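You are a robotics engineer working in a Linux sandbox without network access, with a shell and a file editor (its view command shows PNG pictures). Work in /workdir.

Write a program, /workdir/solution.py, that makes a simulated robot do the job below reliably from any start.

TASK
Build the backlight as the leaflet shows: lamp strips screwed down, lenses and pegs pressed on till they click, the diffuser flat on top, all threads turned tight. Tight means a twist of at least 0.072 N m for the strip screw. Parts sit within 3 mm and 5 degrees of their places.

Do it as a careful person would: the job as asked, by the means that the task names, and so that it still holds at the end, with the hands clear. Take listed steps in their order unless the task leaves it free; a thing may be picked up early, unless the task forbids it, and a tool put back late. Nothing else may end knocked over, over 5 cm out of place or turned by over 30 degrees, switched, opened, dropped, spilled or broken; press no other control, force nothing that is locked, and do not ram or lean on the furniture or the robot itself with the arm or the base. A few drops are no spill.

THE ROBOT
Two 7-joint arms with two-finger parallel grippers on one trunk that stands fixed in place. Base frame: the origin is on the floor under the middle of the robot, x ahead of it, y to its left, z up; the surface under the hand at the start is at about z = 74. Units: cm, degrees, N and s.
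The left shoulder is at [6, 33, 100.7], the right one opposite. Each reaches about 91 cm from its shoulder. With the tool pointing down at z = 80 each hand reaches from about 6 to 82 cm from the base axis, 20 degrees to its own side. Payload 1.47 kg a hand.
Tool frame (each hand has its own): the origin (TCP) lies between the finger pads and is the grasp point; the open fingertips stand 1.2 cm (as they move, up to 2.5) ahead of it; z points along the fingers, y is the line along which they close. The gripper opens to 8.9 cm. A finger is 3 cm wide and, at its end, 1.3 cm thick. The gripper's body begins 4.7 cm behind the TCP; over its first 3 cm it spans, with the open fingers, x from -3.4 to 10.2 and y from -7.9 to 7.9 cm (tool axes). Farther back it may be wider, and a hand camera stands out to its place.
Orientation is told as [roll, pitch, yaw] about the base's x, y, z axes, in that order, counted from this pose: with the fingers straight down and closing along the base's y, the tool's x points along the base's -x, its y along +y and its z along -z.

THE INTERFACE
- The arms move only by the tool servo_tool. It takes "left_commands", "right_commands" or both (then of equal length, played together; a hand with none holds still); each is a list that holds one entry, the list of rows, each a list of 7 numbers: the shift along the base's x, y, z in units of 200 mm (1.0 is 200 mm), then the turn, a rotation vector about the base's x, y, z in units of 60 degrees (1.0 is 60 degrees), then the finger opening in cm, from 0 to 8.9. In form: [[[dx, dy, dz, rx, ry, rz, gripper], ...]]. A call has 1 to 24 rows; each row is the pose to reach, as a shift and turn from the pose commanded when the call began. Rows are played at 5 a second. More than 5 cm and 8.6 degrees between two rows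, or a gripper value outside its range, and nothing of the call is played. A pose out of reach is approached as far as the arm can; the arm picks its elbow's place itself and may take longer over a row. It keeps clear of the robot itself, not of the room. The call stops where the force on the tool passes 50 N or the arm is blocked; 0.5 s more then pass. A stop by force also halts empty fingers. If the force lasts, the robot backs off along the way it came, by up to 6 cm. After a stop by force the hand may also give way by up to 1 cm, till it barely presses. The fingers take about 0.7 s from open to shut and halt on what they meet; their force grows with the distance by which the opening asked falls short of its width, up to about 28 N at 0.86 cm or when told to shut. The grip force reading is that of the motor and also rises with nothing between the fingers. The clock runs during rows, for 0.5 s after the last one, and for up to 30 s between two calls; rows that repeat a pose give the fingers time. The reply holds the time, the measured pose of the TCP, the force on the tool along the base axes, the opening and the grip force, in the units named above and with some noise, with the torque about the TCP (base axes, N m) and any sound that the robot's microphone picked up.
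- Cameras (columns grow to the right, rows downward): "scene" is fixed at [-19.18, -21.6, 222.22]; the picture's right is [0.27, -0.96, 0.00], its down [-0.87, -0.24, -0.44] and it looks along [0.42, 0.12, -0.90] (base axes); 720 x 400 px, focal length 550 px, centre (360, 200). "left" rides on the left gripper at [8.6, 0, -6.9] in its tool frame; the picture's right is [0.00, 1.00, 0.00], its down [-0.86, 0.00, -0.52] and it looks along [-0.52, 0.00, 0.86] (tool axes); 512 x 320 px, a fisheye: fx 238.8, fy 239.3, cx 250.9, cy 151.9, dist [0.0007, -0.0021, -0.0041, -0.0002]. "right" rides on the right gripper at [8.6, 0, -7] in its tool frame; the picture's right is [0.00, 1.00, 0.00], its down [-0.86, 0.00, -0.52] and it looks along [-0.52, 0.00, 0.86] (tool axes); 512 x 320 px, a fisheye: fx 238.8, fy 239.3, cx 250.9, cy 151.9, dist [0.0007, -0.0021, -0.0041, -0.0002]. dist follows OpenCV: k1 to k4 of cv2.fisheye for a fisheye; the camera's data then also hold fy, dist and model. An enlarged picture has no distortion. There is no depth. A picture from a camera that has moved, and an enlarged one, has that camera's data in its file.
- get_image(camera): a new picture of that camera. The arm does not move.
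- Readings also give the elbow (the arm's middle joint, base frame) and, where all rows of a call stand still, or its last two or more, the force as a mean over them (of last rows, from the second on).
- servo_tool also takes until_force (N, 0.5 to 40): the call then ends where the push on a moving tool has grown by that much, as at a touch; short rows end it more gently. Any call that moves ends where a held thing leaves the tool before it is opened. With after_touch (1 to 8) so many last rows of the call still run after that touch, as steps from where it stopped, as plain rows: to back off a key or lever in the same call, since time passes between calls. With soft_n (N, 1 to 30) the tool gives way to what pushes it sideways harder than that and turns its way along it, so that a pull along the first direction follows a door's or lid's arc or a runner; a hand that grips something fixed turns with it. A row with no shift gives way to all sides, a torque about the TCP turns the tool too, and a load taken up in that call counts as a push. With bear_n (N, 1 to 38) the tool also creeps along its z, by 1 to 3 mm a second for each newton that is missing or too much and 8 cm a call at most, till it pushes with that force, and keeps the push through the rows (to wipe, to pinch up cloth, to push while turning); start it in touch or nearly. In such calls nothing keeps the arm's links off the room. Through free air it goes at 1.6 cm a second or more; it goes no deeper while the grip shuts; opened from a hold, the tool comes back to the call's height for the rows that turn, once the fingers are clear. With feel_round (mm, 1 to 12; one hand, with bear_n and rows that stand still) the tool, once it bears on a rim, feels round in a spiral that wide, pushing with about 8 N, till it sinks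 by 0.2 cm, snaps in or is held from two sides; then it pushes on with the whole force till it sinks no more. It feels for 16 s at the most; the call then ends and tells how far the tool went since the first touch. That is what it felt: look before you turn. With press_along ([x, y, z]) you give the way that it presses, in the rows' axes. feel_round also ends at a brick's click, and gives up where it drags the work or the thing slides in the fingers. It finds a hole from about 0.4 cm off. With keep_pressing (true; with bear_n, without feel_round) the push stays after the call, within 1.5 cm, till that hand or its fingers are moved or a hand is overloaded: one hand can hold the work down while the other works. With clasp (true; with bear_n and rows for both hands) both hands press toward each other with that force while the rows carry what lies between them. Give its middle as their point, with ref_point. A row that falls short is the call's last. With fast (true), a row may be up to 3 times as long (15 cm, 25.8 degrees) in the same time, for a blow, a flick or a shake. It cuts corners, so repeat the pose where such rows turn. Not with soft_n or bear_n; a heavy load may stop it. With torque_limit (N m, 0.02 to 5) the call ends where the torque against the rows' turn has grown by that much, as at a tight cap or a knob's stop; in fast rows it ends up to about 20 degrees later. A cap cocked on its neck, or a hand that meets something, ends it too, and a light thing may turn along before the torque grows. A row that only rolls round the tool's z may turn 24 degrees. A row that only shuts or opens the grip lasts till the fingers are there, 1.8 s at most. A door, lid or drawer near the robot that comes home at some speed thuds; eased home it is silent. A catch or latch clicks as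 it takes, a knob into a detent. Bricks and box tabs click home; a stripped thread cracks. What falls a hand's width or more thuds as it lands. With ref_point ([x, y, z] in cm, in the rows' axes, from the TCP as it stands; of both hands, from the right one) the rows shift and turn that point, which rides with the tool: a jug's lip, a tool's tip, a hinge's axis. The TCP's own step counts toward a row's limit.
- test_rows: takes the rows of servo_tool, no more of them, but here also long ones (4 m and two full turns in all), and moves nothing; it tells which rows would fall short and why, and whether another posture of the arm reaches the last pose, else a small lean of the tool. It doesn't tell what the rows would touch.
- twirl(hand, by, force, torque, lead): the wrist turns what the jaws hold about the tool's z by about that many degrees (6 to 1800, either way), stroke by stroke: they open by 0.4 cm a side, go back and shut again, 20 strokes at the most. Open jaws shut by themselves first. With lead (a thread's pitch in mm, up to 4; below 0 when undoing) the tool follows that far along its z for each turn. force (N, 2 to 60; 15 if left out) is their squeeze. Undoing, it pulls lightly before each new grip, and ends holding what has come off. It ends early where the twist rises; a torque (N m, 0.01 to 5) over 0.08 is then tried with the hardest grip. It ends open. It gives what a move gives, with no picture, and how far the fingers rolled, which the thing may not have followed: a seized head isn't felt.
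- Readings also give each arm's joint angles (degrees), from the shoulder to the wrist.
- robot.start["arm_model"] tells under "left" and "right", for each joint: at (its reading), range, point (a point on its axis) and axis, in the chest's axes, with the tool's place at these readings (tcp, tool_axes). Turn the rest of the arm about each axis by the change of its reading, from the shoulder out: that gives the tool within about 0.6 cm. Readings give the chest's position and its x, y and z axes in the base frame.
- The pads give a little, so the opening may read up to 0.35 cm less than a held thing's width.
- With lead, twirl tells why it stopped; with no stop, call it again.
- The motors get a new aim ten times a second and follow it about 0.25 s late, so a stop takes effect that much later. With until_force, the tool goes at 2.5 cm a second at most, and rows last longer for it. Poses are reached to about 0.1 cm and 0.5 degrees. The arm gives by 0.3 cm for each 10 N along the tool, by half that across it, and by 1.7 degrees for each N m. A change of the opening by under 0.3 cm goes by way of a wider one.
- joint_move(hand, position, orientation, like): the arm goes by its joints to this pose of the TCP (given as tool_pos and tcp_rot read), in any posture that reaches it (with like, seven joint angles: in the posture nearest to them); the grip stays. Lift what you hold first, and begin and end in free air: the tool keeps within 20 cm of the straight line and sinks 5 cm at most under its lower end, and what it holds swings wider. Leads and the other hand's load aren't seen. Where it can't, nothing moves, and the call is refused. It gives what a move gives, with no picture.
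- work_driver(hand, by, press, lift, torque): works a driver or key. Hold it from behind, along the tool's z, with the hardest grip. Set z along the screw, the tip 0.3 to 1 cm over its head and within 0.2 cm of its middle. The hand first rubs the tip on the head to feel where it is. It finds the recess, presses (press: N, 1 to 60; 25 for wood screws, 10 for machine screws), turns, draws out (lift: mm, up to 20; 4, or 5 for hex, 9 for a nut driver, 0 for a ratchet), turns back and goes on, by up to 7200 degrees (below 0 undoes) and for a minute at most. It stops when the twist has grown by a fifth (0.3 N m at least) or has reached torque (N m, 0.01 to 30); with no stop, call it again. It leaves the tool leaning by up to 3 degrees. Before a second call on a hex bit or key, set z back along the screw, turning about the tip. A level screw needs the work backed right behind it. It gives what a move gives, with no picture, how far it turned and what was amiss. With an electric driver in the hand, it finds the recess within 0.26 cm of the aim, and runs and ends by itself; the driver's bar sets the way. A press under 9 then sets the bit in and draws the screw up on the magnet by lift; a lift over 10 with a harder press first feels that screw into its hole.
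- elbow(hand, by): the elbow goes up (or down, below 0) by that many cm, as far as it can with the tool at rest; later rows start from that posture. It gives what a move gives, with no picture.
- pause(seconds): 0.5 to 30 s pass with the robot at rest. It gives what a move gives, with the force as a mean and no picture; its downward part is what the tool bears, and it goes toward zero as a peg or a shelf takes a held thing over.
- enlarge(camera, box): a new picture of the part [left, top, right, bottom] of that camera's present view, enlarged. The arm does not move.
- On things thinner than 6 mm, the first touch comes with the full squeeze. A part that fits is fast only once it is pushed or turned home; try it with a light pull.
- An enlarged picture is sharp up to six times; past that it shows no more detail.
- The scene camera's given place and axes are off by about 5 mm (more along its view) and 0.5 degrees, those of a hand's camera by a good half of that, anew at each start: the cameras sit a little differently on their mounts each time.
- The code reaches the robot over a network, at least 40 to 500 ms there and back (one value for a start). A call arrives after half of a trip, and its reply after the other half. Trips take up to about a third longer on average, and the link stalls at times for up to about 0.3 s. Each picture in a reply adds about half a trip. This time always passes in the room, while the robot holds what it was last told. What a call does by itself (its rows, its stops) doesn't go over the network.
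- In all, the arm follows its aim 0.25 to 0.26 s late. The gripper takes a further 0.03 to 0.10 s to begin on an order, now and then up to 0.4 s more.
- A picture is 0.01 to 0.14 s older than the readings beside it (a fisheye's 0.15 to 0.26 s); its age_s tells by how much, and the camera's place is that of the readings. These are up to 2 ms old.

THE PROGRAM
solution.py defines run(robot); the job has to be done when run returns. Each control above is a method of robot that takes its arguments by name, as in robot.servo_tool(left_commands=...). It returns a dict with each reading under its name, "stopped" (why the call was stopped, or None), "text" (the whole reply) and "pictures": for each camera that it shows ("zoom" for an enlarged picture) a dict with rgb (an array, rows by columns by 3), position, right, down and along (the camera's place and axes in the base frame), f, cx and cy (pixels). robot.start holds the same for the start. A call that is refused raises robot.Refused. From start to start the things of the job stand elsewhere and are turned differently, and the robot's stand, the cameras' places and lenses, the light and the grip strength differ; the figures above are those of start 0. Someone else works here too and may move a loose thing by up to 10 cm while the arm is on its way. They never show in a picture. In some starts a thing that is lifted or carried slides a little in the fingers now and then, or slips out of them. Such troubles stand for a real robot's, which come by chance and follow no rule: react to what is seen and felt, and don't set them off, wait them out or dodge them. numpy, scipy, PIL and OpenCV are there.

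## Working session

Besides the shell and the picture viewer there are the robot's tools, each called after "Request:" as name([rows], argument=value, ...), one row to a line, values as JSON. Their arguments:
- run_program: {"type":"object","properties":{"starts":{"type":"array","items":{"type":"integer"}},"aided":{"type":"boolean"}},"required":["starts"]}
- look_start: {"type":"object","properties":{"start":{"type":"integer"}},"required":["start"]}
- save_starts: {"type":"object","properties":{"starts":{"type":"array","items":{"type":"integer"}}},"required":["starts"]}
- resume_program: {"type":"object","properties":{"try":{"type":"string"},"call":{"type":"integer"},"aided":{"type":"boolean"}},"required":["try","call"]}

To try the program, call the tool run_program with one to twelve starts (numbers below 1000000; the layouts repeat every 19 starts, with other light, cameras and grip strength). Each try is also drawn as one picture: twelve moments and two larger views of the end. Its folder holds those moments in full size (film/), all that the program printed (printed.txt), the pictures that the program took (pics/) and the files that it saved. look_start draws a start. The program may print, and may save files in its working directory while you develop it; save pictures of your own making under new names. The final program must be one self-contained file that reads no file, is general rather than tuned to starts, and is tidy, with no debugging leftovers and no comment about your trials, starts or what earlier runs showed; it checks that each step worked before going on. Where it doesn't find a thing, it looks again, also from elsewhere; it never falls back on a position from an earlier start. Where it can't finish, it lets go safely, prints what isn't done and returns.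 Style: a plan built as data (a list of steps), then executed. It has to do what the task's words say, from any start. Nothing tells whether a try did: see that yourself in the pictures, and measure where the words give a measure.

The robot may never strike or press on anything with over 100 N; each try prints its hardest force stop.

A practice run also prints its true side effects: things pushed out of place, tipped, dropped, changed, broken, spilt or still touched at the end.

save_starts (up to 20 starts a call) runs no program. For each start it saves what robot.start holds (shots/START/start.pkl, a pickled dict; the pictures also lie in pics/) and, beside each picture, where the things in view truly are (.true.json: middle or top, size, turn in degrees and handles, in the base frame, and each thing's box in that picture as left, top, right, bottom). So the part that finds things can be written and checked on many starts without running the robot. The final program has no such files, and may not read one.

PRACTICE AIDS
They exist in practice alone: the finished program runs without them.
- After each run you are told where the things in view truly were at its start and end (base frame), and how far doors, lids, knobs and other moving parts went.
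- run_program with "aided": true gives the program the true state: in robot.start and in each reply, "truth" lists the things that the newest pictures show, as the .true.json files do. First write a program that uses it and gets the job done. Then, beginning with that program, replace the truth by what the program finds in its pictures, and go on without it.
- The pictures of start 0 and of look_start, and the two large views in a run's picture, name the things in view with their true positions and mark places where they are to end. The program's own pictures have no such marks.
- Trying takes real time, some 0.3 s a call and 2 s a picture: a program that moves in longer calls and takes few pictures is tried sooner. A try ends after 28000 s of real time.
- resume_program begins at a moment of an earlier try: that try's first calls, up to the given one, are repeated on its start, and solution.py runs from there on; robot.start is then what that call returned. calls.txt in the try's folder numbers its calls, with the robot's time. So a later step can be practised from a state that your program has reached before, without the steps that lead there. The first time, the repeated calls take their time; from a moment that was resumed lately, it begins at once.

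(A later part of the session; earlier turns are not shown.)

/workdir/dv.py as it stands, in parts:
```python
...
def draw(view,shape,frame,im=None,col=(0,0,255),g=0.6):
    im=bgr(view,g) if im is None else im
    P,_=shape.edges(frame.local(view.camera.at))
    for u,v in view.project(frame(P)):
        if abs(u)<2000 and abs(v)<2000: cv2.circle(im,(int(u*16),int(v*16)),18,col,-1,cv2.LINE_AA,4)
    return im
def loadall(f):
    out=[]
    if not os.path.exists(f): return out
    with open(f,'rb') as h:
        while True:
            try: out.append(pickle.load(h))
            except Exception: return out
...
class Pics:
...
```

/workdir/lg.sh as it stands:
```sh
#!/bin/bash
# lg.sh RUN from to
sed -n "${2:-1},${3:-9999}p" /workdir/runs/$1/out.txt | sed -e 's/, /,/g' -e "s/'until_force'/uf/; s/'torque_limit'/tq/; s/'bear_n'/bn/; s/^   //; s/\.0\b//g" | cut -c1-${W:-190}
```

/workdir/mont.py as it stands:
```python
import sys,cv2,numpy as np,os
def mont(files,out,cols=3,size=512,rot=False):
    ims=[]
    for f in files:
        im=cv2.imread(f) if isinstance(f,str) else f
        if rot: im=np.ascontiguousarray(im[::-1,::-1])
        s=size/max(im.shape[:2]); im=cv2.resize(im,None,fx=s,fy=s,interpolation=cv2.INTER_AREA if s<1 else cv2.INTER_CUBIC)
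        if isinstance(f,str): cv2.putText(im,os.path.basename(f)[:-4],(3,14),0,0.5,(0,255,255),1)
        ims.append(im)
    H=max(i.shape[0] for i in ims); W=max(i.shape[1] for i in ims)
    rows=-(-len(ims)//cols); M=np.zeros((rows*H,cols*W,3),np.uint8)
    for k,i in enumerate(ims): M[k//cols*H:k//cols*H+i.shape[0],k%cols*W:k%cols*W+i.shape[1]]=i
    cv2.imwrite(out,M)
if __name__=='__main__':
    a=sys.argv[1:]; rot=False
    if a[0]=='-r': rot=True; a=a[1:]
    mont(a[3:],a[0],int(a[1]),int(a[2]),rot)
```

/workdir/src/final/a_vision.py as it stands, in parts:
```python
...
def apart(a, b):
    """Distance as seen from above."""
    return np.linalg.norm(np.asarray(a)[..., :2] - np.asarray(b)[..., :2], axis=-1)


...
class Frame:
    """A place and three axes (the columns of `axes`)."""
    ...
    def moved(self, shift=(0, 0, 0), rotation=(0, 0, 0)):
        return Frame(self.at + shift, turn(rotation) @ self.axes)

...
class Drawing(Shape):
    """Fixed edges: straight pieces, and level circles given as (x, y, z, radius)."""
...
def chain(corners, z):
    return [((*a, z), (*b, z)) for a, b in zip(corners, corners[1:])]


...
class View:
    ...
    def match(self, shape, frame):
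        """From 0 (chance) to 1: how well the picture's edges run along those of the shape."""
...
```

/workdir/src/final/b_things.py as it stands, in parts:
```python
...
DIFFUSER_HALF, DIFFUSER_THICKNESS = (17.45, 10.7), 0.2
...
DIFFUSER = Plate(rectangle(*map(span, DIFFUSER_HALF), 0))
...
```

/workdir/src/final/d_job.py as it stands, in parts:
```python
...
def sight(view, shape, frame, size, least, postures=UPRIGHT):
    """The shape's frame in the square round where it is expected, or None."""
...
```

Request:
run_program(starts=[115,117,119,120,121,122,124,126,129,130,131,132])

```text
start 115: the program ran to its end; ended at 1886 s after 1044 calls; force stops 0; side effects: none; picture: runs/046_start115/film.png
truly, at the start (base frame, cm): backlight pan middle [39.3, -5.4, 76.0], turned -92.0 degrees; diffuser plate middle [42.7, -38.1, 77.1], turned -177.0 degrees; lamp strip middle [44.8, 35.7, 76.1], turned 0.0 degrees; lamp strip middle [44.8, 32.3, 76.1], turned 0.0 degrees; lamp lens middle [42.9, 28.9, 74.8], turned 131.0 degrees; lamp lens middle [57.9, 6.5, 74.4], turned 131.0 degrees; lamp lens middle [50.9, 41.1, 74.4], turned -19.0 degrees; lamp lens middle [56.9, 11.2, 74.4], turned -135.0 degrees; lamp lens middle [61.8, 30.5, 74.4], turned -32.0 degrees; lamp lens middle [27.5, 34.0, 74.4], turned -130.0 degrees; lamp lens middle [62.8, 26.0, 74.4], turned -67.0 degrees; lamp lens middle [57.8, 39.6, 74.4], turned 11.0 degrees; support peg middle [46.3, 41.0, 75.4], turned -58.0 degrees; support peg middle [32.0, 39.7, 75.4], turned 138.0 degrees; support peg middle [42.4, 24.2, 75.8], turned 96.0 degrees; support peg middle [36.4, 28.8, 75.8], turned -125.0 degrees
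truly, at the end (base frame, cm): backlight pan middle [39.1, -5.4, 76.0], turned -93.0 degrees; diffuser plate middle [42.7, -38.1, 77.1], turned -177.0 degrees; lamp strip middle [43.5, -5.7, 75.4], turned -93.0 degrees; lamp strip middle [34.5, -5.2, 75.4], turned -93.0 degrees; lamp lens middle [43.3, -9.3, 75.6], turned 138.0 degrees; lamp lens middle [34.0, -15.2, 75.6], turned 128.0 degrees; lamp lens middle [44.1, 4.3, 75.6], turned 179.0 degrees; lamp lens middle [43.0, -15.7, 75.6], turned -127.0 degrees; lamp lens middle [34.7, -1.6, 75.6], turned -125.0 degrees; lamp lens middle [43.7, -2.1, 75.6], turned 138.0 degrees; lamp lens middle [34.3, -8.8, 75.6], turned -160.0 degrees; lamp lens middle [35.1, 4.8, 75.6], turned 9.0 degrees; support peg middle [39.7, 7.1, 75.7], turned -61.0 degrees; support peg middle [39.3, -0.9, 75.7], turned 134.0 degrees; support peg middle [38.4, -17.9, 75.7], turned 104.0 degrees; support peg middle [38.8, -9.9, 75.7], turned -97.0 degrees
lay the diffuser on top: it was moved while the hand came
lay the diffuser on top: it was moved while the hand came
lay the diffuser on top: it was moved while the hand came
lay the diffuser on top: it was moved while the hand came
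lay the diffuser on top: it was moved while the hand came
lay the diffuser on top: it was moved while the hand came
lay the diffuser on top: it was moved while the hand came
lay the diffuser on top: it was moved while the hand came
lay the diffuser on top: it was moved while the hand came
lay the diffuser on top: it was moved while the hand came
Not done: lay the diffuser on top
Not done: seat the diffuser between the guides

start 117: the program ran to its end; ended at 1758 s after 1023 calls; force stops 0; side effects: none; picture: runs/046_start117/film.png
truly, at the start (base frame, cm): backlight pan middle [42.4, -9.8, 76.0], turned -89.0 degrees; diffuser plate middle [45.8, -43.0, 77.1], turned -180.0 degrees; lamp strip middle [44.8, 30.7, 76.1], turned 0.0 degrees; lamp strip middle [44.8, 27.3, 76.1], turned 0.0 degrees; strip screw middle [44.0, 19.2, 74.9], turned 173.0 degrees; lamp lens middle [47.8, 33.9, 74.4], turned -156.0 degrees; lamp lens middle [27.8, 31.7, 74.4], turned -126.0 degrees; lamp lens middle [27.7, 13.8, 74.4], turned 124.0 degrees; lamp lens middle [32.3, 22.3, 74.8], turned 16.0 degrees; lamp lens middle [27.6, -8.5, 74.4], turned -159.0 degrees; lamp lens middle [40.7, 24.8, 74.8], turned -90.0 degrees; lamp lens middle [62.1, 18.6, 74.4], turned 152.0 degrees; lamp lens middle [31.4, 12.3, 74.8], turned 172.0 degrees; support peg middle [65.9, 22.1, 75.0], turned 143.0 degrees; support peg middle [59.7, 13.0, 75.8], turned -18.0 degrees; support peg middle [60.0, -6.7, 75.4], turned 149.0 degrees
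truly, at the end (base frame, cm): backlight pan middle [42.2, -9.1, 76.0], turned -90.0 degrees; diffuser plate middle [42.2, -9.0, 77.3], turned -90.0 degrees; lamp strip middle [46.7, -9.1, 75.4], turned -90.0 degrees; lamp strip middle [37.7, -9.1, 75.4], turned -90.0 degrees; lamp lens middle [46.7, 0.9, 75.6], turned 24.0 degrees; lamp lens middle [37.7, 0.9, 75.6], turned 145.0 degrees; lamp lens middle [37.7, -12.7, 75.6], turned -145.0 degrees; lamp lens middle [37.7, -5.5, 75.6], turned 87.0 degrees; lamp lens middle [37.8, -19.1, 75.6], turned -87.0 degrees; lamp lens middle [46.7, -5.5, 75.6], turned 51.0 degrees; lamp lens middle [46.7, -12.7, 75.6], turned 63.0 degrees; lamp lens middle [46.7, -19.1, 75.6], turned 170.0 degrees; support peg middle [42.2, -4.6, 75.7], turned -147.0 degrees; support peg middle [42.2, -13.6, 75.7], turned 37.0 degrees; support peg middle [42.2, 3.4, 75.7], turned 150.0 degrees; yellow screen cloth middle [40.1, -69.9, 75.9]
press a peg in: the right hand lost what it held

start 119: the program ran to its end; ended at 1537 s after 952 calls; force stops 0; side effects: none; picture: runs/046_start119/film.png
truly, at the start (base frame, cm): backlight pan middle [39.3, -22.5, 76.0], turned -90.0 degrees; diffuser plate middle [44.5, -53.7, 77.1], turned -179.0 degrees; lamp strip middle [44.8, 20.7, 76.1], turned 0.0 degrees; lamp strip middle [44.8, 17.3, 76.1], turned 0.0 degrees; lamp lens middle [62.4, 20.0, 74.4], turned 0.0 degrees; lamp lens middle [49.9, 15.2, 74.8], turned -132.0 degrees; lamp lens middle [27.3, 8.8, 74.4], turned 93.0 degrees; lamp lens middle [41.5, 24.3, 74.4], turned -133.0 degrees; lamp lens middle [57.5, -7.3, 74.4], turned -148.0 degrees; lamp lens middle [61.8, 10.2, 74.4], turned 74.0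 degrees; lamp lens middle [58.1, -16.3, 74.4], turned 66.0 degrees; lamp lens middle [37.8, 8.2, 74.8], turned -134.0 degrees; support peg middle [67.1, 9.1, 75.8], turned 52.0 degrees; support peg middle [35.2, 25.0, 75.4], turned 72.0 degrees; support peg middle [43.0, 11.7, 75.8], turned -133.0 degrees; support peg middle [55.3, -20.0, 75.4], turned -81.0 degrees
truly, at the end (base frame, cm): backlight pan middle [38.7, -22.4, 76.0], turned -92.0 degrees; diffuser plate middle [38.7, -22.3, 77.3], turned -92.0 degrees; lamp strip middle [43.2, -22.6, 75.4], turned -92.0 degrees; lamp strip middle [34.2, -22.3, 75.4], turned -92.0 degrees; lamp lens middle [34.5, -12.3, 75.6], turned -116.0 degrees; lamp lens middle [43.3, -19.0, 75.6], turned -119.0 degrees; lamp lens middle [43.1, -26.2, 75.6], turned 2.0 degrees; lamp lens middle [43.5, -12.6, 75.6], turned 46.0 degrees; lamp lens middle [42.8, -32.6, 75.6], turned -149.0 degrees; lamp lens middle [34.3, -18.7, 75.6], turned -17.0 degrees; lamp lens middle [33.8, -32.3, 75.6], turned 65.0 degrees; lamp lens middle [34.1, -25.9, 75.6], turned -126.0 degrees; support peg middle [38.5, -26.9, 75.8], turned -29.0 degrees; support peg middle [39.0, -9.9, 75.7], turned 70.0 degrees; support peg middle [38.8, -17.9, 75.7], turned -145.0 degrees; support peg middle [38.3, -34.9, 75.7], turned -132.0 degrees
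lay a lamp strip on its pins: the right hand lost what it held

start 120: the program ran to its end; ended at 1560 s after 854 calls; force stops 0; side effects: none; picture: runs/046_start120/film.png
truly, at the start (base frame, cm): backlight pan middle [47.3, -16.0, 76.0], turned -90.0 degrees; diffuser plate middle [47.5, -48.5, 77.1], turned 174.0 degrees; lamp strip middle [49.8, 25.7, 76.1], turned 0.0 degrees; lamp strip middle [49.8, 22.3, 76.1], turned 0.0 degrees; lamp lens middle [68.5, 9.5, 74.4], turned 134.0 degrees; lamp lens middle [49.5, 13.6, 74.8], turned -73.0 degrees; lamp lens middle [61.9, 1.7, 74.4], turned -124.0 degrees; lamp lens middle [66.2, -6.9, 74.4], turned 35.0 degrees; lamp lens middle [42.0, 13.9, 74.8], turned 67.0 degrees; lamp lens middle [40.0, 29.6, 74.4], turned -72.0 degrees; lamp lens middle [32.9, 1.0, 74.4], turned 17.0 degrees; lamp lens middle [35.1, 18.9, 74.8], turned 91.0 degrees; support peg middle [32.2, -3.5, 75.4], turned -112.0 degrees; support peg middle [65.6, -14.1, 75.4], turned 124.0 degrees; support peg middle [66.5, 15.2, 75.4], turned 124.0 degrees; support peg middle [65.7, -27.7, 75.4], turned 0.0 degrees
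truly, at the end (base frame, cm): backlight pan middle [47.3, -15.9, 76.0], turned -92.0 degrees; diffuser plate middle [47.4, -15.8, 77.3], turned -92.0 degrees; lamp strip middle [51.8, -16.0, 75.4], turned -92.0 degrees; lamp strip middle [42.8, -15.7, 75.4], turned -92.0 degrees; lamp lens middle [42.9, -12.1, 75.6], turned 5.0 degrees; lamp lens middle [42.7, -19.3, 75.6], turned 154.0 degrees; lamp lens middle [42.5, -25.7, 75.6], turned -47.0 degrees; lamp lens middle [51.9, -12.4, 75.6], turned 75.0 degrees; lamp lens middle [52.1, -6.0, 75.6], turned 106.0 degrees; lamp lens middle [51.5, -26.0, 75.6], turned 175.0 degrees; lamp lens middle [43.1, -5.7, 75.6], turned -1.0 degrees; support peg middle [47.4, -11.4, 75.7], turned -103.0 degrees; diffuser rest middle [47.5, -48.5, 75.5], turned -96.0 degrees; yellow screen cloth middle [45.1, -74.9, 75.9]
lay a lamp strip on its pins: the left hand lost what it held

start 121: the program ran to its end; ended at 4421 s after 1637 calls; force stops 0; side effects: none; picture: runs/046_start121/film.png
truly, at the start (base frame, cm): backlight pan middle [42.1, -14.8, 76.0], turned -90.0 degrees; diffuser plate middle [42.3, -48.8, 77.1], turned 169.0 degrees; lamp strip middle [44.8, 25.7, 76.1], turned 0.0 degrees; lamp strip middle [44.8, 22.3, 76.1], turned 0.0 degrees; lamp lens middle [27.1, 24.0, 74.4], turned -79.0 degrees; lamp lens middle [60.1, -1.7, 74.4], turned -90.0 degrees; lamp lens middle [27.3, 8.0, 74.4], turned 72.0 degrees; lamp lens middle [51.2, 30.7, 74.4], turned 159.0 degrees; lamp lens middle [31.1, 10.4, 74.8], turned -92.0 degrees; lamp lens middle [33.5, 29.5, 74.4], turned 32.0 degrees; lamp lens middle [60.6, -21.7, 74.4], turned -64.0 degrees; lamp lens middle [60.9, -7.8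, 74.4], turned 42.0 degrees; support peg middle [32.3, 16.6, 75.8], turned 71.0 degrees; support peg middle [27.2, -10.1, 75.4], turned -7.0 degrees; support peg middle [39.6, 17.8, 75.8], turned -112.0 degrees; support peg middle [27.1, -5.4, 75.4], turned 157.0 degrees
truly, at the end (base frame, cm): backlight pan middle [42.2, -15.4, 76.0], turned -92.0 degrees; diffuser plate middle [42.1, -15.3, 77.3], turned -92.0 degrees; lamp strip middle [46.7, -15.6, 75.4], turned -92.0 degrees; lamp strip middle [37.7, -15.3, 75.4], turned -92.0 degrees; lamp lens middle [46.8, -12.0, 75.6], turned -170.0 degrees; lamp lens middle [37.6, -18.9, 75.6], turned -61.0 degrees; lamp lens middle [46.6, -19.2, 75.6], turned -19.0 degrees; lamp lens middle [47.0, -5.6, 75.6], turned -2.0 degrees; lamp lens middle [37.8, -11.7, 75.6], turned 176.0 degrees; lamp lens middle [38.0, -5.3, 75.6], turned 31.0 degrees; lamp lens middle [37.4, -25.3, 75.6], turned -126.0 degrees; lamp lens middle [46.4, -25.6, 75.6], turned -19.0 degrees; support peg middle [42.3, -10.9, 75.7], turned 130.0 degrees; support peg middle [41.8, -27.9, 75.7], turned -88.0 degrees; support peg middle [42.6, -2.9, 75.7], turned 27.0 degrees; support peg middle [42.1, -19.9, 75.7], turned -173.0 degrees
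start a screw by hand: none could be taken upright

start 122: the program ran to its end; ended at 1569 s after 813 calls; force stops 0; side effects: none; picture: runs/046_start122/film.png
truly, at the start (base frame, cm): backlight pan middle [37.3, -21.0, 76.0], turned -90.0 degrees; diffuser plate middle [39.6, -51.9, 77.1], turned -180.0 degrees; lamp strip middle [39.8, 20.7, 76.1], turned 0.0 degrees; lamp strip middle [39.8, 17.3, 76.1], turned 0.0 degrees; strip screw middle [51.8, 24.5, 74.5], turned -61.0 degrees; strip screw middle [24.6, 24.4, 74.5], turned -72.0 degrees; lamp lens middle [26.5, 3.2, 74.8], turned -118.0 degrees; lamp lens middle [30.4, 15.3, 74.8], turned 103.0 degrees; lamp lens middle [40.9, 8.8, 74.8], turned 66.0 degrees; lamp lens middle [56.4, -4.6, 74.4], turned -144.0 degrees; lamp lens middle [30.6, 27.3, 74.4], turned 143.0 degrees; lamp lens middle [57.7, 17.2, 74.4], turned -17.0 degrees; lamp lens middle [53.6, -28.8, 74.4], turned 26.0 degrees; lamp lens middle [51.7, -3.4, 74.4], turned -48.0 degrees; support peg middle [23.0, -5.5, 75.4], turned 63.0 degrees; support peg middle [56.2, -11.4, 75.4], turned -95.0 degrees
truly, at the end (base frame, cm): backlight pan middle [37.5, -21.3, 76.0], turned -92.0 degrees; diffuser plate middle [37.4, -21.1, 77.3], turned -92.0 degrees; lamp strip middle [42.0, -21.4, 75.4], turned -92.0 degrees; lamp strip middle [33.0, -21.1, 75.4], turned -92.0 degrees; strip screw middle [33.0, -21.1, 74.9], turned 128.0 degrees; lamp lens middle [41.9, -25.0, 75.6], turned 151.0 degrees; lamp lens middle [42.1, -17.8, 75.6], turned 172.0 degrees; lamp lens middle [33.1, -17.5, 75.6], turned 156.0 degrees; lamp lens middle [41.6, -31.4, 75.6], turned -145.0 degrees; lamp lens middle [42.4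, -11.4, 75.6], turned 132.0 degrees; lamp lens middle [33.4, -11.1, 75.6], turned -107.0 degrees; lamp lens middle [32.6, -31.1, 75.6], turned 27.0 degrees; lamp lens middle [32.9, -24.7, 75.6], turned 12.0 degrees; support peg middle [37.3, -25.8, 75.7], turned 111.0 degrees; support peg middle [37.0, -33.7, 75.8], turned -36.0 degrees; support peg middle [38.0, -8.8, 75.7], turned 163.0 degrees

start 124: the program ran to its end; ended at 1839 s after 977 calls; force stops 0; side effects: none; picture: runs/046_start124/film.png
truly, at the start (base frame, cm): backlight pan middle [38.1, -25.2, 76.0], turned -91.0 degrees; diffuser plate middle [42.4, -58.5, 77.1], turned 175.0 degrees; lamp strip middle [44.8, 15.7, 76.1], turned 0.0 degrees; lamp strip middle [44.8, 12.3, 76.1], turned 0.0 degrees; strip screw middle [43.2, 7.1, 74.9], turned -149.0 degrees; lamp lens middle [27.4, 15.1, 74.4], turned 75.0 degrees; lamp lens middle [57.6, 19.4, 74.4], turned 42.0 degrees; lamp lens middle [34.9, 21.1, 74.4], turned -131.0 degrees; lamp lens middle [61.6, -21.9, 74.4], turned -168.0 degrees; lamp lens middle [27.8, 11.2, 74.4], turned -22.0 degrees; lamp lens middle [53.4, 21.2, 74.4], turned 98.0 degrees; lamp lens middle [44.7, 20.1, 74.4], turned 172.0 degrees; lamp lens middle [61.9, -30.8, 74.4], turned 80.0 degrees; support peg middle [54.8, -15.1, 75.4], turned 143.0 degrees; support peg middle [62.3, 0.3, 74.6], turned 89.0 degrees; support peg middle [29.9, 20.8, 75.4], turned 44.0 degrees
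truly, at the end (base frame, cm): backlight pan middle [38.7, -25.2, 76.0], turned -93.0 degrees; diffuser plate middle [38.6, -25.1, 77.3], turned -93.0 degrees; lamp strip middle [43.1, -25.4, 75.4], turned -93.0 degrees; lamp strip middle [34.2, -24.9, 75.4], turned -93.0 degrees; strip screw middle [34.2, -24.9, 74.9], turned -153.0 degrees; lamp lens middle [42.9, -29.0, 75.6], turned -130.0 degrees; lamp lens middle [34.4, -21.3, 75.6], turned 40.0 degrees; lamp lens middle [34.8, -14.9, 75.6], turned -103.0 degrees; lamp lens middle [42.5, -35.4, 75.6], turned -60.0 degrees; lamp lens middle [34.0, -28.5, 75.6], turned -10.0 degrees; lamp lens middle [43.7, -15.4, 75.6], turned 6.0 degrees; lamp lens middle [43.3, -21.8, 75.6], turned 170.0 degrees; lamp lens middle [33.6, -34.8, 75.6], turned 52.0 degrees; support peg middle [38.4, -29.6, 75.7], turned 150.0 degrees; support peg middle [37.9, -37.6, 75.7], turned 79.0 degrees; support peg middle [39.4, -12.7, 75.7], turned 31.0 degrees
press a lens on: it did not click
press a lens on: the right hand lost what it held
press a lens on: it did not click

start 126: the program ran to its end; ended at 1717 s after 902 calls; force stops 0; side effects: none; picture: runs/046_start126/film.png
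truly, at the start (base frame, cm): backlight pan middle [38.2, -15.7, 76.0], turned -87.0 degrees; diffuser plate middle [38.1, -47.0, 77.1], turned -180.0 degrees; lamp strip middle [39.8, 25.7, 76.1], turned 0.0 degrees; lamp strip middle [39.8, 22.3, 76.1], turned 0.0 degrees; strip screw middle [34.6, 12.1, 74.9], turned 6.0 degrees; lamp lens middle [33.7, 17.8, 74.8], turned -80.0 degrees; lamp lens middle [33.7, 30.0, 74.4], turned -111.0 degrees; lamp lens middle [28.6, 29.5, 74.4], turned -86.0 degrees; lamp lens middle [60.2, 12.2, 75.2], turned 180.0 degrees; lamp lens middle [27.3, 13.5, 74.8], turned 90.0 degrees; lamp lens middle [46.8, 30.7, 74.4], turned 59.0 degrees; lamp lens middle [56.6, -3.0, 74.4], turned 25.0 degrees; lamp lens middle [22.1, 14.1, 74.4], turned 11.0 degrees; support peg middle [30.3, 16.5, 75.8], turned 146.0 degrees; support peg middle [52.6, -16.4, 75.4], turned -80.0 degrees; support peg middle [60.4, 20.1, 75.8], turned -140.0 degrees
truly, at the end (base frame, cm): backlight pan middle [38.1, -15.3, 76.0], turned -90.0 degrees; diffuser plate middle [38.2, -15.2, 77.3], turned -90.0 degrees; lamp strip middle [42.7, -15.3, 75.4], turned -90.0 degrees; lamp strip middle [33.7, -15.2, 75.4], turned -90.0 degrees; lamp lens middle [33.7, -11.6, 75.7], turned 1.0 degrees; lamp lens middle [33.6, -5.2, 75.6], turned -110.0 degrees; lamp lens middle [42.7, -11.7, 75.6], turned -85.0 degrees; lamp lens middle [42.7, -25.3, 75.6], turned 91.0 degrees; lamp lens middle [33.7, -18.8, 75.6], turned 91.0 degrees; lamp lens middle [42.6, -5.3, 75.6], turned -110.0 degrees; lamp lens middle [33.7, -25.2, 75.6], turned 96.0 degrees; lamp lens middle [42.7, -18.9, 75.6], turned -77.0 degrees; support peg middle [38.1, -10.8, 75.7], turned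 -153.0 degrees; support peg middle [38.2, -27.8, 75.7], turned 102.0 degrees; support peg middle [38.2, -19.8, 75.7], turned -30.0 degrees; diffuser rest middle [38.1, -47.0, 75.5], turned -90.0 degrees

start 129: the program ran to its end; ended at 1577 s after 875 calls; force stops 0; side effects: none; picture: runs/046_start129/film.png
truly, at the start (base frame, cm): backlight pan middle [41.2, -6.5, 76.0], turned -91.0 degrees; diffuser plate middle [45.0, -37.7, 77.1], turned 179.0 degrees; lamp strip middle [44.8, 35.7, 76.1], turned 0.0 degrees; lamp strip middle [44.8, 32.3, 76.1], turned 0.0 degrees; lamp lens middle [44.5, 27.7, 74.8], turned -35.0 degrees; lamp lens middle [59.0, 5.1, 74.4], turned -31.0 degrees; lamp lens middle [61.3, -1.4, 74.4], turned -128.0 degrees; lamp lens middle [27.3, 29.9, 74.4], turned -37.0 degrees; lamp lens middle [57.5, 11.1, 74.4], turned 12.0 degrees; lamp lens middle [27.4, 19.7, 74.4], turned 84.0 degrees; lamp lens middle [47.2, 40.8, 74.4], turned -105.0 degrees; lamp lens middle [56.6, -0.1, 74.4], turned 127.0 degrees; support peg middle [62.1, 10.3, 75.4], turned -82.0 degrees; support peg middle [59.9, 22.1, 75.8], turned -117.0 degrees; support peg middle [27.3, 16.3, 75.4], turned -126.0 degrees; support peg middle [62.0, 30.5, 75.4], turned -139.0 degrees
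truly, at the end (base frame, cm): backlight pan middle [41.9, -6.7, 76.0], turned -92.0 degrees; diffuser plate middle [41.9, -6.6, 77.3], turned -92.0 degrees; lamp strip middle [37.4, -6.5, 75.4], turned -92.0 degrees; lamp strip middle [46.4, -6.9, 75.4], turned -92.0 degrees; lamp lens middle [46.5, -3.3, 75.6], turned -137.0 degrees; lamp lens middle [37.2, -10.1, 75.6], turned -33.0 degrees; lamp lens middle [36.9, -16.5, 75.6], turned -50.0 degrees; lamp lens middle [37.8, 3.5, 75.6], turned 51.0 degrees; lamp lens middle [46.2, -10.5, 75.6], turned -120.0 degrees; lamp lens middle [37.5, -2.9, 75.6], turned -8.0 degrees; lamp lens middle [46.8, 3.1, 75.6], turned 74.0 degrees; lamp lens middle [45.9, -16.9, 75.6], turned 125.0 degrees; support peg middle [41.4, -19.2, 75.7], turned -97.0 degrees; support peg middle [42.0, -2.2, 75.7], turned 174.0 degrees; support peg middle [41.7, -11.3, 75.8], turned -37.0 degrees; yellow screen cloth middle [40.1, -64.9, 75.9]
lay a lamp strip on its pins: the left hand lost what it held

start 130: the program ran to its end; ended at 1402 s after 853 calls; force stops 0; side effects: none; picture: runs/046_start130/film.png
truly, at the start (base frame, cm): backlight pan middle [44.1, -20.7, 76.0], turned -92.0 degrees; diffuser plate middle [44.9, -53.5, 77.1], turned -179.0 degrees; lamp strip middle [44.8, 20.7, 76.1], turned 0.0 degrees; lamp strip middle [44.8, 17.3, 76.1], turned 0.0 degrees; strip screw middle [48.8, 25.0, 74.5], turned 122.0 degrees; lamp lens middle [34.9, 7.8, 74.8], turned 34.0 degrees; lamp lens middle [45.5, 24.0, 74.4], turned 92.0 degrees; lamp lens middle [53.3, 23.9, 74.4], turned 62.0 degrees; lamp lens middle [34.8, 13.3, 74.8], turned -5.0 degrees; lamp lens middle [27.4, -4.9, 74.4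], turned -101.0 degrees; lamp lens middle [63.2, -12.3, 74.4], turned -146.0 degrees; lamp lens middle [59.3, -13.8, 74.4], turned -81.0 degrees; lamp lens middle [32.5, 24.5, 74.4], turned 60.0 degrees; support peg middle [29.7, 13.1, 75.8], turned -10.0 degrees; support peg middle [39.0, 10.9, 75.8], turned -21.0 degrees; support peg middle [62.7, 12.1, 75.4], turned 152.0 degrees
truly, at the end (base frame, cm): backlight pan middle [44.3, -20.7, 76.0], turned -93.0 degrees; diffuser plate middle [44.3, -20.6, 77.3], turned -93.0 degrees; lamp strip middle [48.8, -20.9, 75.4], turned -93.0 degrees; lamp strip middle [39.8, -20.5, 75.4], turned -93.0 degrees; lamp lens middle [48.6, -24.5, 75.6], turned -168.0 degrees; lamp lens middle [40.3, -10.5, 75.6], turned 90.0 degrees; lamp lens middle [48.9, -17.3, 75.6], turned 59.0 degrees; lamp lens middle [40.0, -16.9, 75.6], turned 43.0 degrees; lamp lens middle [39.6, -24.1, 75.6], turned -173.0 degrees; lamp lens middle [48.3, -30.9, 75.6], turned 132.0 degrees; lamp lens middle [39.3, -30.5, 75.6], turned -83.0 degrees; lamp lens middle [49.2, -10.9, 75.6], turned -122.0 degrees; support peg middle [44.5, -16.3, 75.7], turned -12.0 degrees; support peg middle [43.7, -33.2, 75.7], turned 106.0 degrees; support peg middle [44.9, -8.2, 75.7], turned 52.0 degrees; diffuser rest middle [44.9, -53.5, 75.5], turned -89.0 degrees

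start 131: the program ran to its end; ended at 1489 s after 840 calls; force stops 0; side effects: none; picture: runs/046_start131/film.png
truly, at the start (base frame, cm): backlight pan middle [37.3, -26.0, 76.0], turned -90.0 degrees; diffuser plate middle [38.5, -58.4, 77.1], turned -174.0 degrees; lamp strip middle [39.8, 15.7, 76.1], turned 0.0 degrees; lamp strip middle [39.8, 12.3, 76.1], turned 0.0 degrees; lamp lens middle [54.3, 0.2, 74.8], turned -31.0 degrees; lamp lens middle [35.4, 3.8, 74.8], turned -116.0 degrees; lamp lens middle [23.5, -23.4, 74.4], turned 1.0 degrees; lamp lens middle [51.6, -11.4, 74.4], turned -170.0 degrees; lamp lens middle [26.5, -3.0, 74.8], turned -55.0 degrees; lamp lens middle [58.7, -0.9, 74.4], turned 58.0 degrees; lamp lens middle [52.2, -19.3, 74.4], turned 91.0 degrees; lamp lens middle [57.1, 7.3, 74.4], turned 136.0 degrees; support peg middle [22.0, -12.8, 75.4], turned 82.0 degrees; support peg middle [22.6, -17.9, 75.4], turned 136.0 degrees; support peg middle [39.8, 21.5, 75.4], turned 139.0 degrees; support peg middle [56.4, 19.6, 75.4], turned -101.0 degrees
truly, at the end (base frame, cm): backlight pan middle [37.8, -26.0, 76.0], turned -91.0 degrees; diffuser plate middle [37.9, -25.9, 77.3], turned -91.0 degrees; lamp strip middle [42.3, -26.0, 75.4], turned -91.0 degrees; lamp strip middle [33.3, -25.9, 75.4], turned -91.0 degrees; lamp lens middle [42.4, -22.4, 75.6], turned -109.0 degrees; lamp lens middle [33.5, -15.9, 75.6], turned -86.0 degrees; lamp lens middle [33.1, -35.9, 75.6], turned 102.0 degrees; lamp lens middle [33.2, -29.5, 75.5], turned -80.0 degrees; lamp lens middle [42.3, -29.6, 75.6], turned -55.0 degrees; lamp lens middle [33.4, -22.3, 75.6], turned -33.0 degrees; lamp lens middle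 [42.1, -36.0, 75.6], turned -159.0 degrees; lamp lens middle [42.5, -16.0, 75.6], turned 46.0 degrees; support peg middle [37.7, -30.5, 75.7], turned 2.0 degrees; support peg middle [37.6, -38.5, 75.7], turned -133.0 degrees; support peg middle [38.1, -13.5, 75.7], turned -161.0 degrees; support peg middle [37.9, -21.5, 75.7], turned 97.0 degrees

start 132: the program ran to its end; ended at 2283 s after 1001 calls; force stops 0; side effects: none; picture: runs/046_start132/film.png
truly, at the start (base frame, cm): backlight pan middle [42.3, -6.0, 76.0], turned -90.0 degrees; diffuser plate middle [44.1, -38.9, 77.1], turned 174.0 degrees; lamp strip middle [44.8, 35.7, 76.1], turned 0.0 degrees; lamp strip middle [44.8, 32.3, 76.1], turned 0.0 degrees; lamp lens middle [59.0, 8.9, 74.4], turned -143.0 degrees; lamp lens middle [27.7, 20.7, 74.4], turned 173.0 degrees; lamp lens middle [56.9, 3.5, 74.4], turned -151.0 degrees; lamp lens middle [31.1, 22.4, 74.8], turned -89.0 degrees; lamp lens middle [28.2, 8.1, 74.4], turned -73.0 degrees; lamp lens middle [33.7, 39.5, 74.4], turned 142.0 degrees; lamp lens middle [60.2, 13.1, 74.4], turned -8.0 degrees; lamp lens middle [28.4, 1.8, 74.4], turned -84.0 degrees; support peg middle [62.0, 22.8, 75.4], turned -149.0 degrees; support peg middle [58.3, -4.3, 75.4], turned 9.0 degrees; support peg middle [63.2, 16.4, 75.4], turned 96.0 degrees; support peg middle [62.3, 34.6, 75.4], turned -171.0 degrees
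truly, at the end (base frame, cm): backlight pan middle [42.1, -6.6, 76.0], turned -91.0 degrees; diffuser plate middle [42.2, -6.5, 77.3], turned -91.0 degrees; lamp strip middle [46.6, -6.6, 75.4], turned -91.0 degrees; lamp strip middle [37.6, -6.4, 75.4], turned -91.0 degrees; lamp lens middle [46.5, -10.2, 75.6], turned -153.0 degrees; lamp lens middle [46.7, -3.0, 75.6], turned 82.0 degrees; lamp lens middle [46.4, -16.6, 75.6], turned -150.0 degrees; lamp lens middle [37.8, 3.6, 75.6], turned -9.0 degrees; lamp lens middle [37.5, -10.0, 75.6], turned 7.0 degrees; lamp lens middle [46.9, 3.4, 75.6], turned -38.0 degrees; lamp lens middle [37.7, -2.8, 75.6], turned 172.0 degrees; lamp lens middle [37.3, -16.4, 75.6], turned 6.0 degrees; support peg middle [41.8, -19.1, 75.7], turned -11.0 degrees; yellow screen cloth middle [40.1, -64.9, 75.9]; diffuser rest middle [44.1, -38.9, 75.5], turned -96.0 degrees; lamp parts tray middle [44.8, 26.5, 74.8], turned -90.0 degrees
```

```bash
cd /workdir; n=$(grep -n "== lay the diffuser" runs/046_start115/out.txt | head -1 | cut -d: -f1); W=170 ./lg.sh 046_start115 $n $((n+32)); grep -h "head " runs/046_*/out.txt | tr -d '\n' | sed 's/ *head//g'; echo; for s in 115 117 119 120 121 122 124 126 129 130 131 132; do echo -n "$s: $(grep "stroke" runs/046_start$s/out.txt | awk '{printf "%s", substr($3,1,1)}') "; done; python3 - <<'E'
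from dv import *
P=Pics('046_start115')
f=[x for x in P.fits if x[1]=='DIFFUSER']
ims=[]
for tag,n,ii,at,ax in f[:3]:
    ims.append(draw(P[ii[-1]],DIFFUSER,Frame(at,ax),g=1))
cv2.imwrite('tmp.png',np.hstack([cv2.resize(i,(512,512)) for i in ims]))
E
```

```text
== lay the diffuser on top ()
locate DIFFUSER [131] [0.98] [42.79,-38.25,77.33] y3.2 t0
plate DIFFUSER [132] [0.98] [42.79,-38.25,77.33] y3.1 t0
sight DIFFUSER [133] [0.8] [41.96,-38.17,77.33] y3.1 t0 d [-0.82,0.08,0]
!! MISHAP lay the diffuser on top it was moved while the hand came 
> r {uf: 5} [29.85,-55.15,103.65,0.1,0,-42.7] F [-0.4,0.4,-0.6] w 8.84 
== lay the diffuser on top ()
unwind right [-36.8,-42.5,73.9,115,22,77.3,78.2] [28.8,-5.6,26.8,115.5,-16.3,75.2,110.2] [35.28,-1.11,101.46,0,-19.2,-49.9] [0.06,-0.01,-0.02,-0,0.2,0.1] None
locate DIFFUSER [134] NONE
locate DIFFUSER [135] [0.75] [42.61,-38.33,77.33] y3.2 t0
plate DIFFUSER [136] [0.99] [42.78,-38.25,77.33] y3.1 t0
sight DIFFUSER [137] [0.81] [41.95,-38.23,77.33] y3.1 t0 d [-0.83,0.03,0]
!! MISHAP lay the diffuser on top it was moved while the hand came 
> r {uf: 5} [29.88,-54.97,103.57,0,0.3,-42.3] F [-0.1,0.1,0.7] w 8.84 
== lay the diffuser on top ()
locate DIFFUSER [138] NONE
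locate DIFFUSER [139] [0.75] [42.64,-38.32,77.33] y3.2 t0
plate DIFFUSER [140] [0.98] [42.82,-38.26,77.33] y3.1 t0
sight DIFFUSER [141] [0.8] [41.93,-38.18,77.33] y3.1 t0 d [-0.89,0.08,0]
!! MISHAP lay the diffuser on top it was moved while the hand came 
> r {uf: 5} [29.81,-55.1,103.74,0.1,-0.2,-42.4] F [-0.2,-1.1,-0.7] w 8.84 
== lay the diffuser on top ()
locate DIFFUSER [142] NONE
locate DIFFUSER [143] [0.77] [42.65,-38.33,77.33] y3.2 t0
plate DIFFUSER [144] [0.98] [42.71,-38.25,77.33] y3 t0
sight DIFFUSER [145] [0.81] [41.94,-38.18,77.33] y3 t0 d [-0.77,0.07,0]
!! MISHAP lay the diffuser on top it was moved while the hand came 
> r {uf: 5} [29.91,-54.73,103.84,-0.3,-0.1,-42.6] F [-0.2,0.5,1.1] w 8.84 
== lay the diffuser on top ()
locate DIFFUSER [146] NONE
locate DIFFUSER [147] [0.77] [42.67,-38.34,77.27] y3.2 t0
plate DIFFUSER [148] [0.99] [42.76,-38.28,77.27] y3 t0
sight DIFFUSER [149] [0.81] [42.01,-38.18,77.27] y3 t0 d [-0.74,0.1,0]
 0.36 0.37 0.38 0.37 0.36 0.33 0.39 0.36 0.36 0.37 0.37 0.39 0.39 0.36 0.34 0.39 0.39 0.36 0.37 0.37 0.36 0.34 0.36 0.37
115: TFT 117: FFFTT 119: TT 120: TT 121: TT 122: TT 124: TTT 126: TT 129: TT 130: TT 131: FFTT 132: TT 
```

View /workdir/tmp.png

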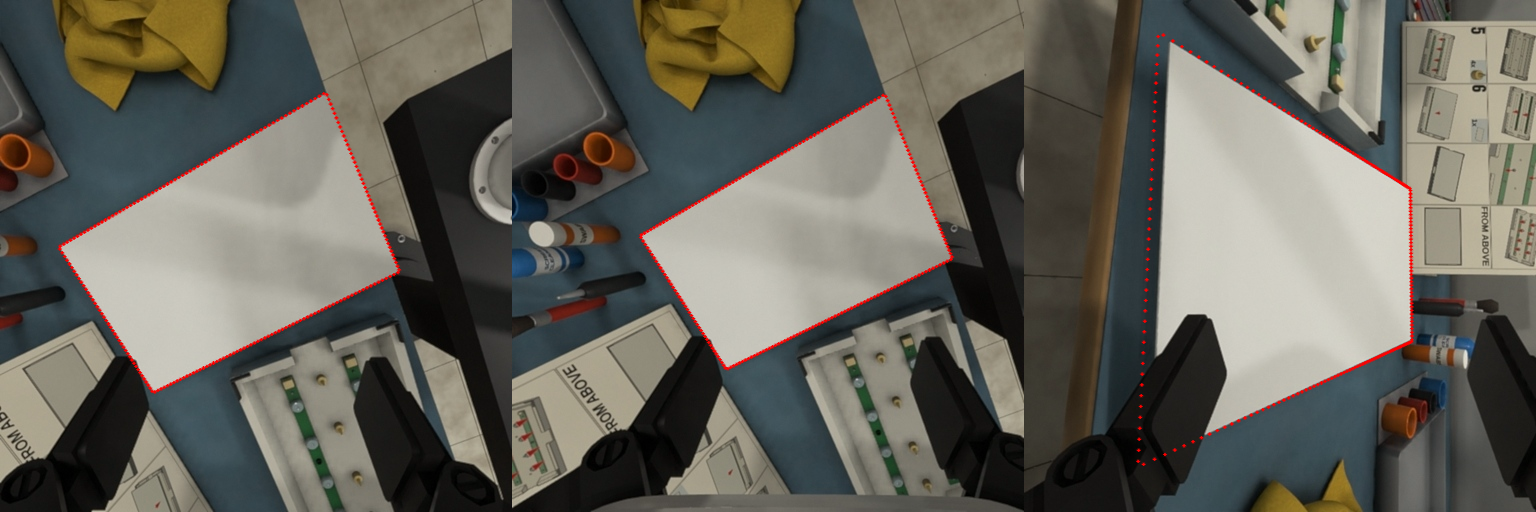

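```bash
cd /workdir; python3 - <<'E'
from dv import *
import re
l,w=DIFFUSER_HALF
END=Drawing(chain([(0,-w),(-l,-w),(-l,w),(0,w)],0))
for f in sorted(glob.glob('runs/04[56]_start*')):
    fs=[x for x in loadall(f+'/fits.pkl') if x[1]=='DIFFUSER']
    k=[i for i,x in enumerate(fs) if x[0]=='sight' and fs[i-1][0]=='plate']
    if not k: continue
    k=k[0]; P=Pics(f[5:]); v=P[fs[k][2][0]]; plate=Frame(*fs[k-1][3:])
    n=sight(v,END,plate,3,0.0)
    wrong=[sight(v,END,plate.moved(d),3,0.0) for d in (X*4,-X*4,Y*4,-Y*4)]
    print(f[5:],(fs[k][3]-plate.at).round(2)[:2],(n.at-plate.at).round(2)[:2],round(v.match(END,n),2),[(round(float(v.match(END,x)),2),round(float(apart(x.at,plate.at+d)),1)) if x else None for x,d in zip(wrong,(X*4,-X*4,Y*4,-Y*4))] if f[-1] in '05' else '')
E
```

```text
045_start104 [-0.05  0.01] [-0.03  0.  ] 0.87 
045_start105 [-0.13  0.06] [-0.13  0.06] 0.85 [(0.67, 0.9), (0.71, 1.5), (0.52, 1.7), (0.33, 0.5)]
045_start106 [-0.2   0.14] [-0.19  0.11] 0.83 
045_start108 [0.04 0.04] [0.05 0.02] 0.85 
045_start109 [-0.12  0.09] [-0.12  0.07] 0.86 
045_start113 [-0.33  0.07] [-0.33  0.06] 0.85 
045_start95 [-0.13  0.07] [-0.12  0.06] 0.85 [(0.66, 0.8), (0.63, 0.6), (0.41, 0.6), (0.32, 1.2)]
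045_start97 [-0.01  0.09] [-0.01  0.1 ] 0.84 
045_start98 [-0.06  0.07] [-0.05  0.05] 0.87 
045_start99 [-0.15  0.04] [-0.13  0.03] 0.86 
046_start115 [-0.82  0.08] [-0.28  0.1 ] 0.86 [(0.66, 0.7), (0.69, 1.3), (0.53, 1.9), (0.32, 1.2)]
046_start117 [-0.01 -0.09] [ 0.03 -0.08] 0.87 
046_start119 [-0.15  0.1 ] [-0.12  0.08] 0.85 
046_start120 [-0.08  0.02] [-0.07  0.03] 0.86 [(0.66, 0.4), (0.64, 1.3), (0.41, 1.1), (0.33, 0.7)]
046_start121 [-0.1   0.02] [-0.1   0.01] 0.86 
046_start122 [-0.01 -0.01] [ 0.01 -0.03] 0.86 
046_start124 [-0.14  0.06] [-0.12  0.05] 0.84 
046_start126 [-0.07  0.01] [-0.05  0.01] 0.85 
046_start129 [-0.22  0.03] [-0.2   0.03] 0.82 
046_start130 [-0.04 -0.02] [-0.04 -0.02] 0.87 [(0.65, 0.4), (0.75, 0.1), (0.51, 2.1), (0.28, 0.2)]
046_start131 [-0.26  0.13] [-0.24  0.12] 0.82 
046_start132 [-0.2   0.04] [-0.19  0.03] 0.84 
```

```bash
cd /workdir; grep -n "^==\|MISHAP\|^-- done" runs/046_start121/out.txt | head -18 | cut -c1-100; n=$(grep -n "== start a screw" runs/046_start121/out.txt | head -1 | cut -d: -f1); m=$(grep -n "== spin" runs/046_start121/out.txt | head -1 | cut -d: -f1); W=150 ./lg.sh 046_start121 $n $m | grep "seen screw\|identify\|^grasp\|blocked\|MISHAP\|meeting\|^pull\|^==" | head -70
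```

```text
1:== find the pan and set the cameras right ()
9:-- done; call 34 t 73.0 rt 83
10:== lay a lamp strip on its pins (4.5,)
57:-- done; call 84 t 167.8 rt 227
58:== lay a lamp strip on its pins (-4.5,)
85:-- done; call 112 t 219.9 rt 296
86:== start a screw by hand (4.5,)
134:-- done; call 183 t 320.6 rt 458
135:== start a screw by hand (-4.5,)
646:!! MISHAP start a screw by hand none could be taken upright 
650:== start a screw by hand (-4.5,)
682:-- done; call 1029 t 3418.2 rt 4629
683:== spin a screw down (4.5,)
720:-- done; call 1114 t 3552.2 rt 4718
721:== spin a screw down (-4.5,)
759:-- done; call 1197 t 3686.7 rt 4809
760:== turn a screw tight (4.5,)
793:-- done; call 1246 t 3775.4 rt 4867
== start a screw by hand (4.5,)
  seen screw 0.64(63,21) 0.61(63,14)
identify screw [66] [0.91] [62.89,20.96,74.85] y0 t0
grasp left fit yaw 90 lean 0 at [0,0,2.28] play 0.4 cost 0.67 crowd 0.22 refused 0
grasp 0.88 [0.88] [-0.02,-0,2.34]
pull -2 [46.6,-14.84,77.96]
pull -6 [46.55,-14.82,78.17]
== start a screw by hand (-4.5,)
identify screw [70] [0.9] [63.31,14.44,74.85] y0 t0
grasp left fit yaw 0 lean 0 at [0.6,0,2.28] play 0.8 cost 0.56 crowd 0.29 refused 0
identify screw [72] [0.18] [64.84,15.38,74.48] y-176.5 t85
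  seen screw 0.72L(62,18)
identify screw [97] [0.76] [62.31,17.64,74.5] y102.3 t69
grasp left hand over yaw -77.7 lean 0 at [-2.34,0,2.08] play 0.4 cost 0.73 crowd 0.3 refused 0
blocked [-0.02,-0.07,0.64] 74.71
identify screw [99] [0.79] [62.31,17.59,74.5] y102.3 t69
grasp left hand over yaw -77.72 lean 0 at [-2.34,-0,2.08] play 0.4 cost 3.78 crowd 0.3 refused 0
blocked [-0.05,-0.02,0.73] 74.81
identify screw [101] [0.8] [62.31,17.62,74.5] y102.6 t69
grasp left move yaw 12.55 lean -30 at [-1.29,-0.22,2.19] play 0.9 cost 4.17 crowd 0.19 refused 0
grasp 0.45 [1.1,0.88,1.6] [-1.28,-0,2.2]
blocked [0.03,-0.01,0.07] 74.11
identify screw [103] [0.8] [62.57,17.29,74.5] y115.5 t69
grasp left move yaw 85.49 lean 0 at [-0.6,-0.04,2.18] play 0.5 cost 5.08 crowd 0.3 refused 3
blocked [-0.05,-0.04,0.49] 74.67
identify screw [105] [0.75] [62.56,17.33,74.5] y115.3 t69
grasp left move yaw -64.74 lean -30 at [-1.29,-0,2.19] play 0.4 cost 5.15 crowd 1.28 refused 3
blocked [-0.08,0.11,0.48] 74.52
identify screw [107] [0.78] [62.58,17.32,74.5] y115.7 t69
grasp left move yaw -19.26 lean -30 at [-1.21,-0.1,2.23] play 1.1 cost 5.46 crowd 0.3 refused 4
grasp 0.46 [0.88,0.88,1.58] [-1.27,-0,2.23]
blocked [-0.03,-0.04,-0.05] 74.04
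identify screw [109] [0.81] [62.87,16.97,74.5] y78.9 t69
grasp left move yaw -11.08 lean -38 at [-1.3,-0.22,2.2] play 0.9 cost 5.2 crowd 0.21 refused 4
grasp 1.08 [1.1,0.88,1.6] [-1.26,-0,2.17]
identify screw [111] [0.86] [42.02,-5.01,75.38] y93 t69
grasp left hand over yaw -87.01 lean 0 at [-2.34,0,2.08] play 0.8 cost -0 crowd 0 refused 0
grasp 0.4 [0.47] [-1.76,-0,2.09]
meeting [-0.09,-0,0]
grasp 0.88 [0.88] [-1.19,0,2.32]
pull -0.5 [37.14,-16.3,77.7]
pull 0 [37.17,-16.22,78.02]
identify screw [116] [0.95] [37.6,-15.26,75.73] y0 t0
grasp right fit yaw -90 lean 0 at [0,0,2.28] play 0.8 cost 0.17 crowd 0.17 refused 0
grasp 0.86 [0.88] [-0.01,-0,2.31]
  seen screw 0.80(38,-15)
identify screw [150] [0.93] [37.63,-15.27,75.73] y0 t0
grasp right fit yaw -80 lean 0 at [0,0,2.28] play 0.8 cost 0.17 crowd 0.17 refused 0
grasp 0.9 [0.88] [0,0,2.25]
  seen screw 0.78L(38,-15)
identify screw [176] [0.94] [37.7,-15.32,75.73] y0 t0
grasp right fit yaw -90 lean 0 at [0,0,2.28] play 0.8 cost 0.17 crowd 0.17 refused 0
grasp 0.88 [0.88] [-0.04,-0,2.32]
  seen screw 0.60L(38,-15)
identify screw [210] [0.94] [37.72,-15.31,75.73] y0 t0
grasp right fit yaw -90 lean 0 at [0,0,2.28] play 0.8 cost 0.17 crowd 0.17 refused 0
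grasp 0.89 [0.88] [0.01,0,2.27]
  seen screw 0.81(38,-15)
identify screw [244] [0.93] [37.67,-15.34,75.73] y0 t0
grasp right fit yaw -80 lean 0 at [0,0,2.28] play 0.8 cost 0.17 crowd 0.17 refused 0
grasp 0.85 [0.88] [-0.01,0,2.27]
  seen screw 0.86(38,-15)
identify screw [278] [0.95] [37.63,-15.3,75.73] y0 t0
grasp right fit yaw -90 lean 0 at [0,0,2.28] play 0.8 cost 0.17 crowd 0.17 refused 0
grasp 0.91 [0.88] [0.05,-0,2.31]
  seen screw 0.71L(38,-15)
identify screw [312] [0.94] [37.68,-15.29,75.73] y0 t0
grasp right fit yaw -90 lean 0 at [0,0,2.28] play 0.8 cost 0.17 crowd 0.17 refused 0
grasp 0.9 [0.88] [-0.01,0,2.24]
  seen screw 0.80(38,-15)
```

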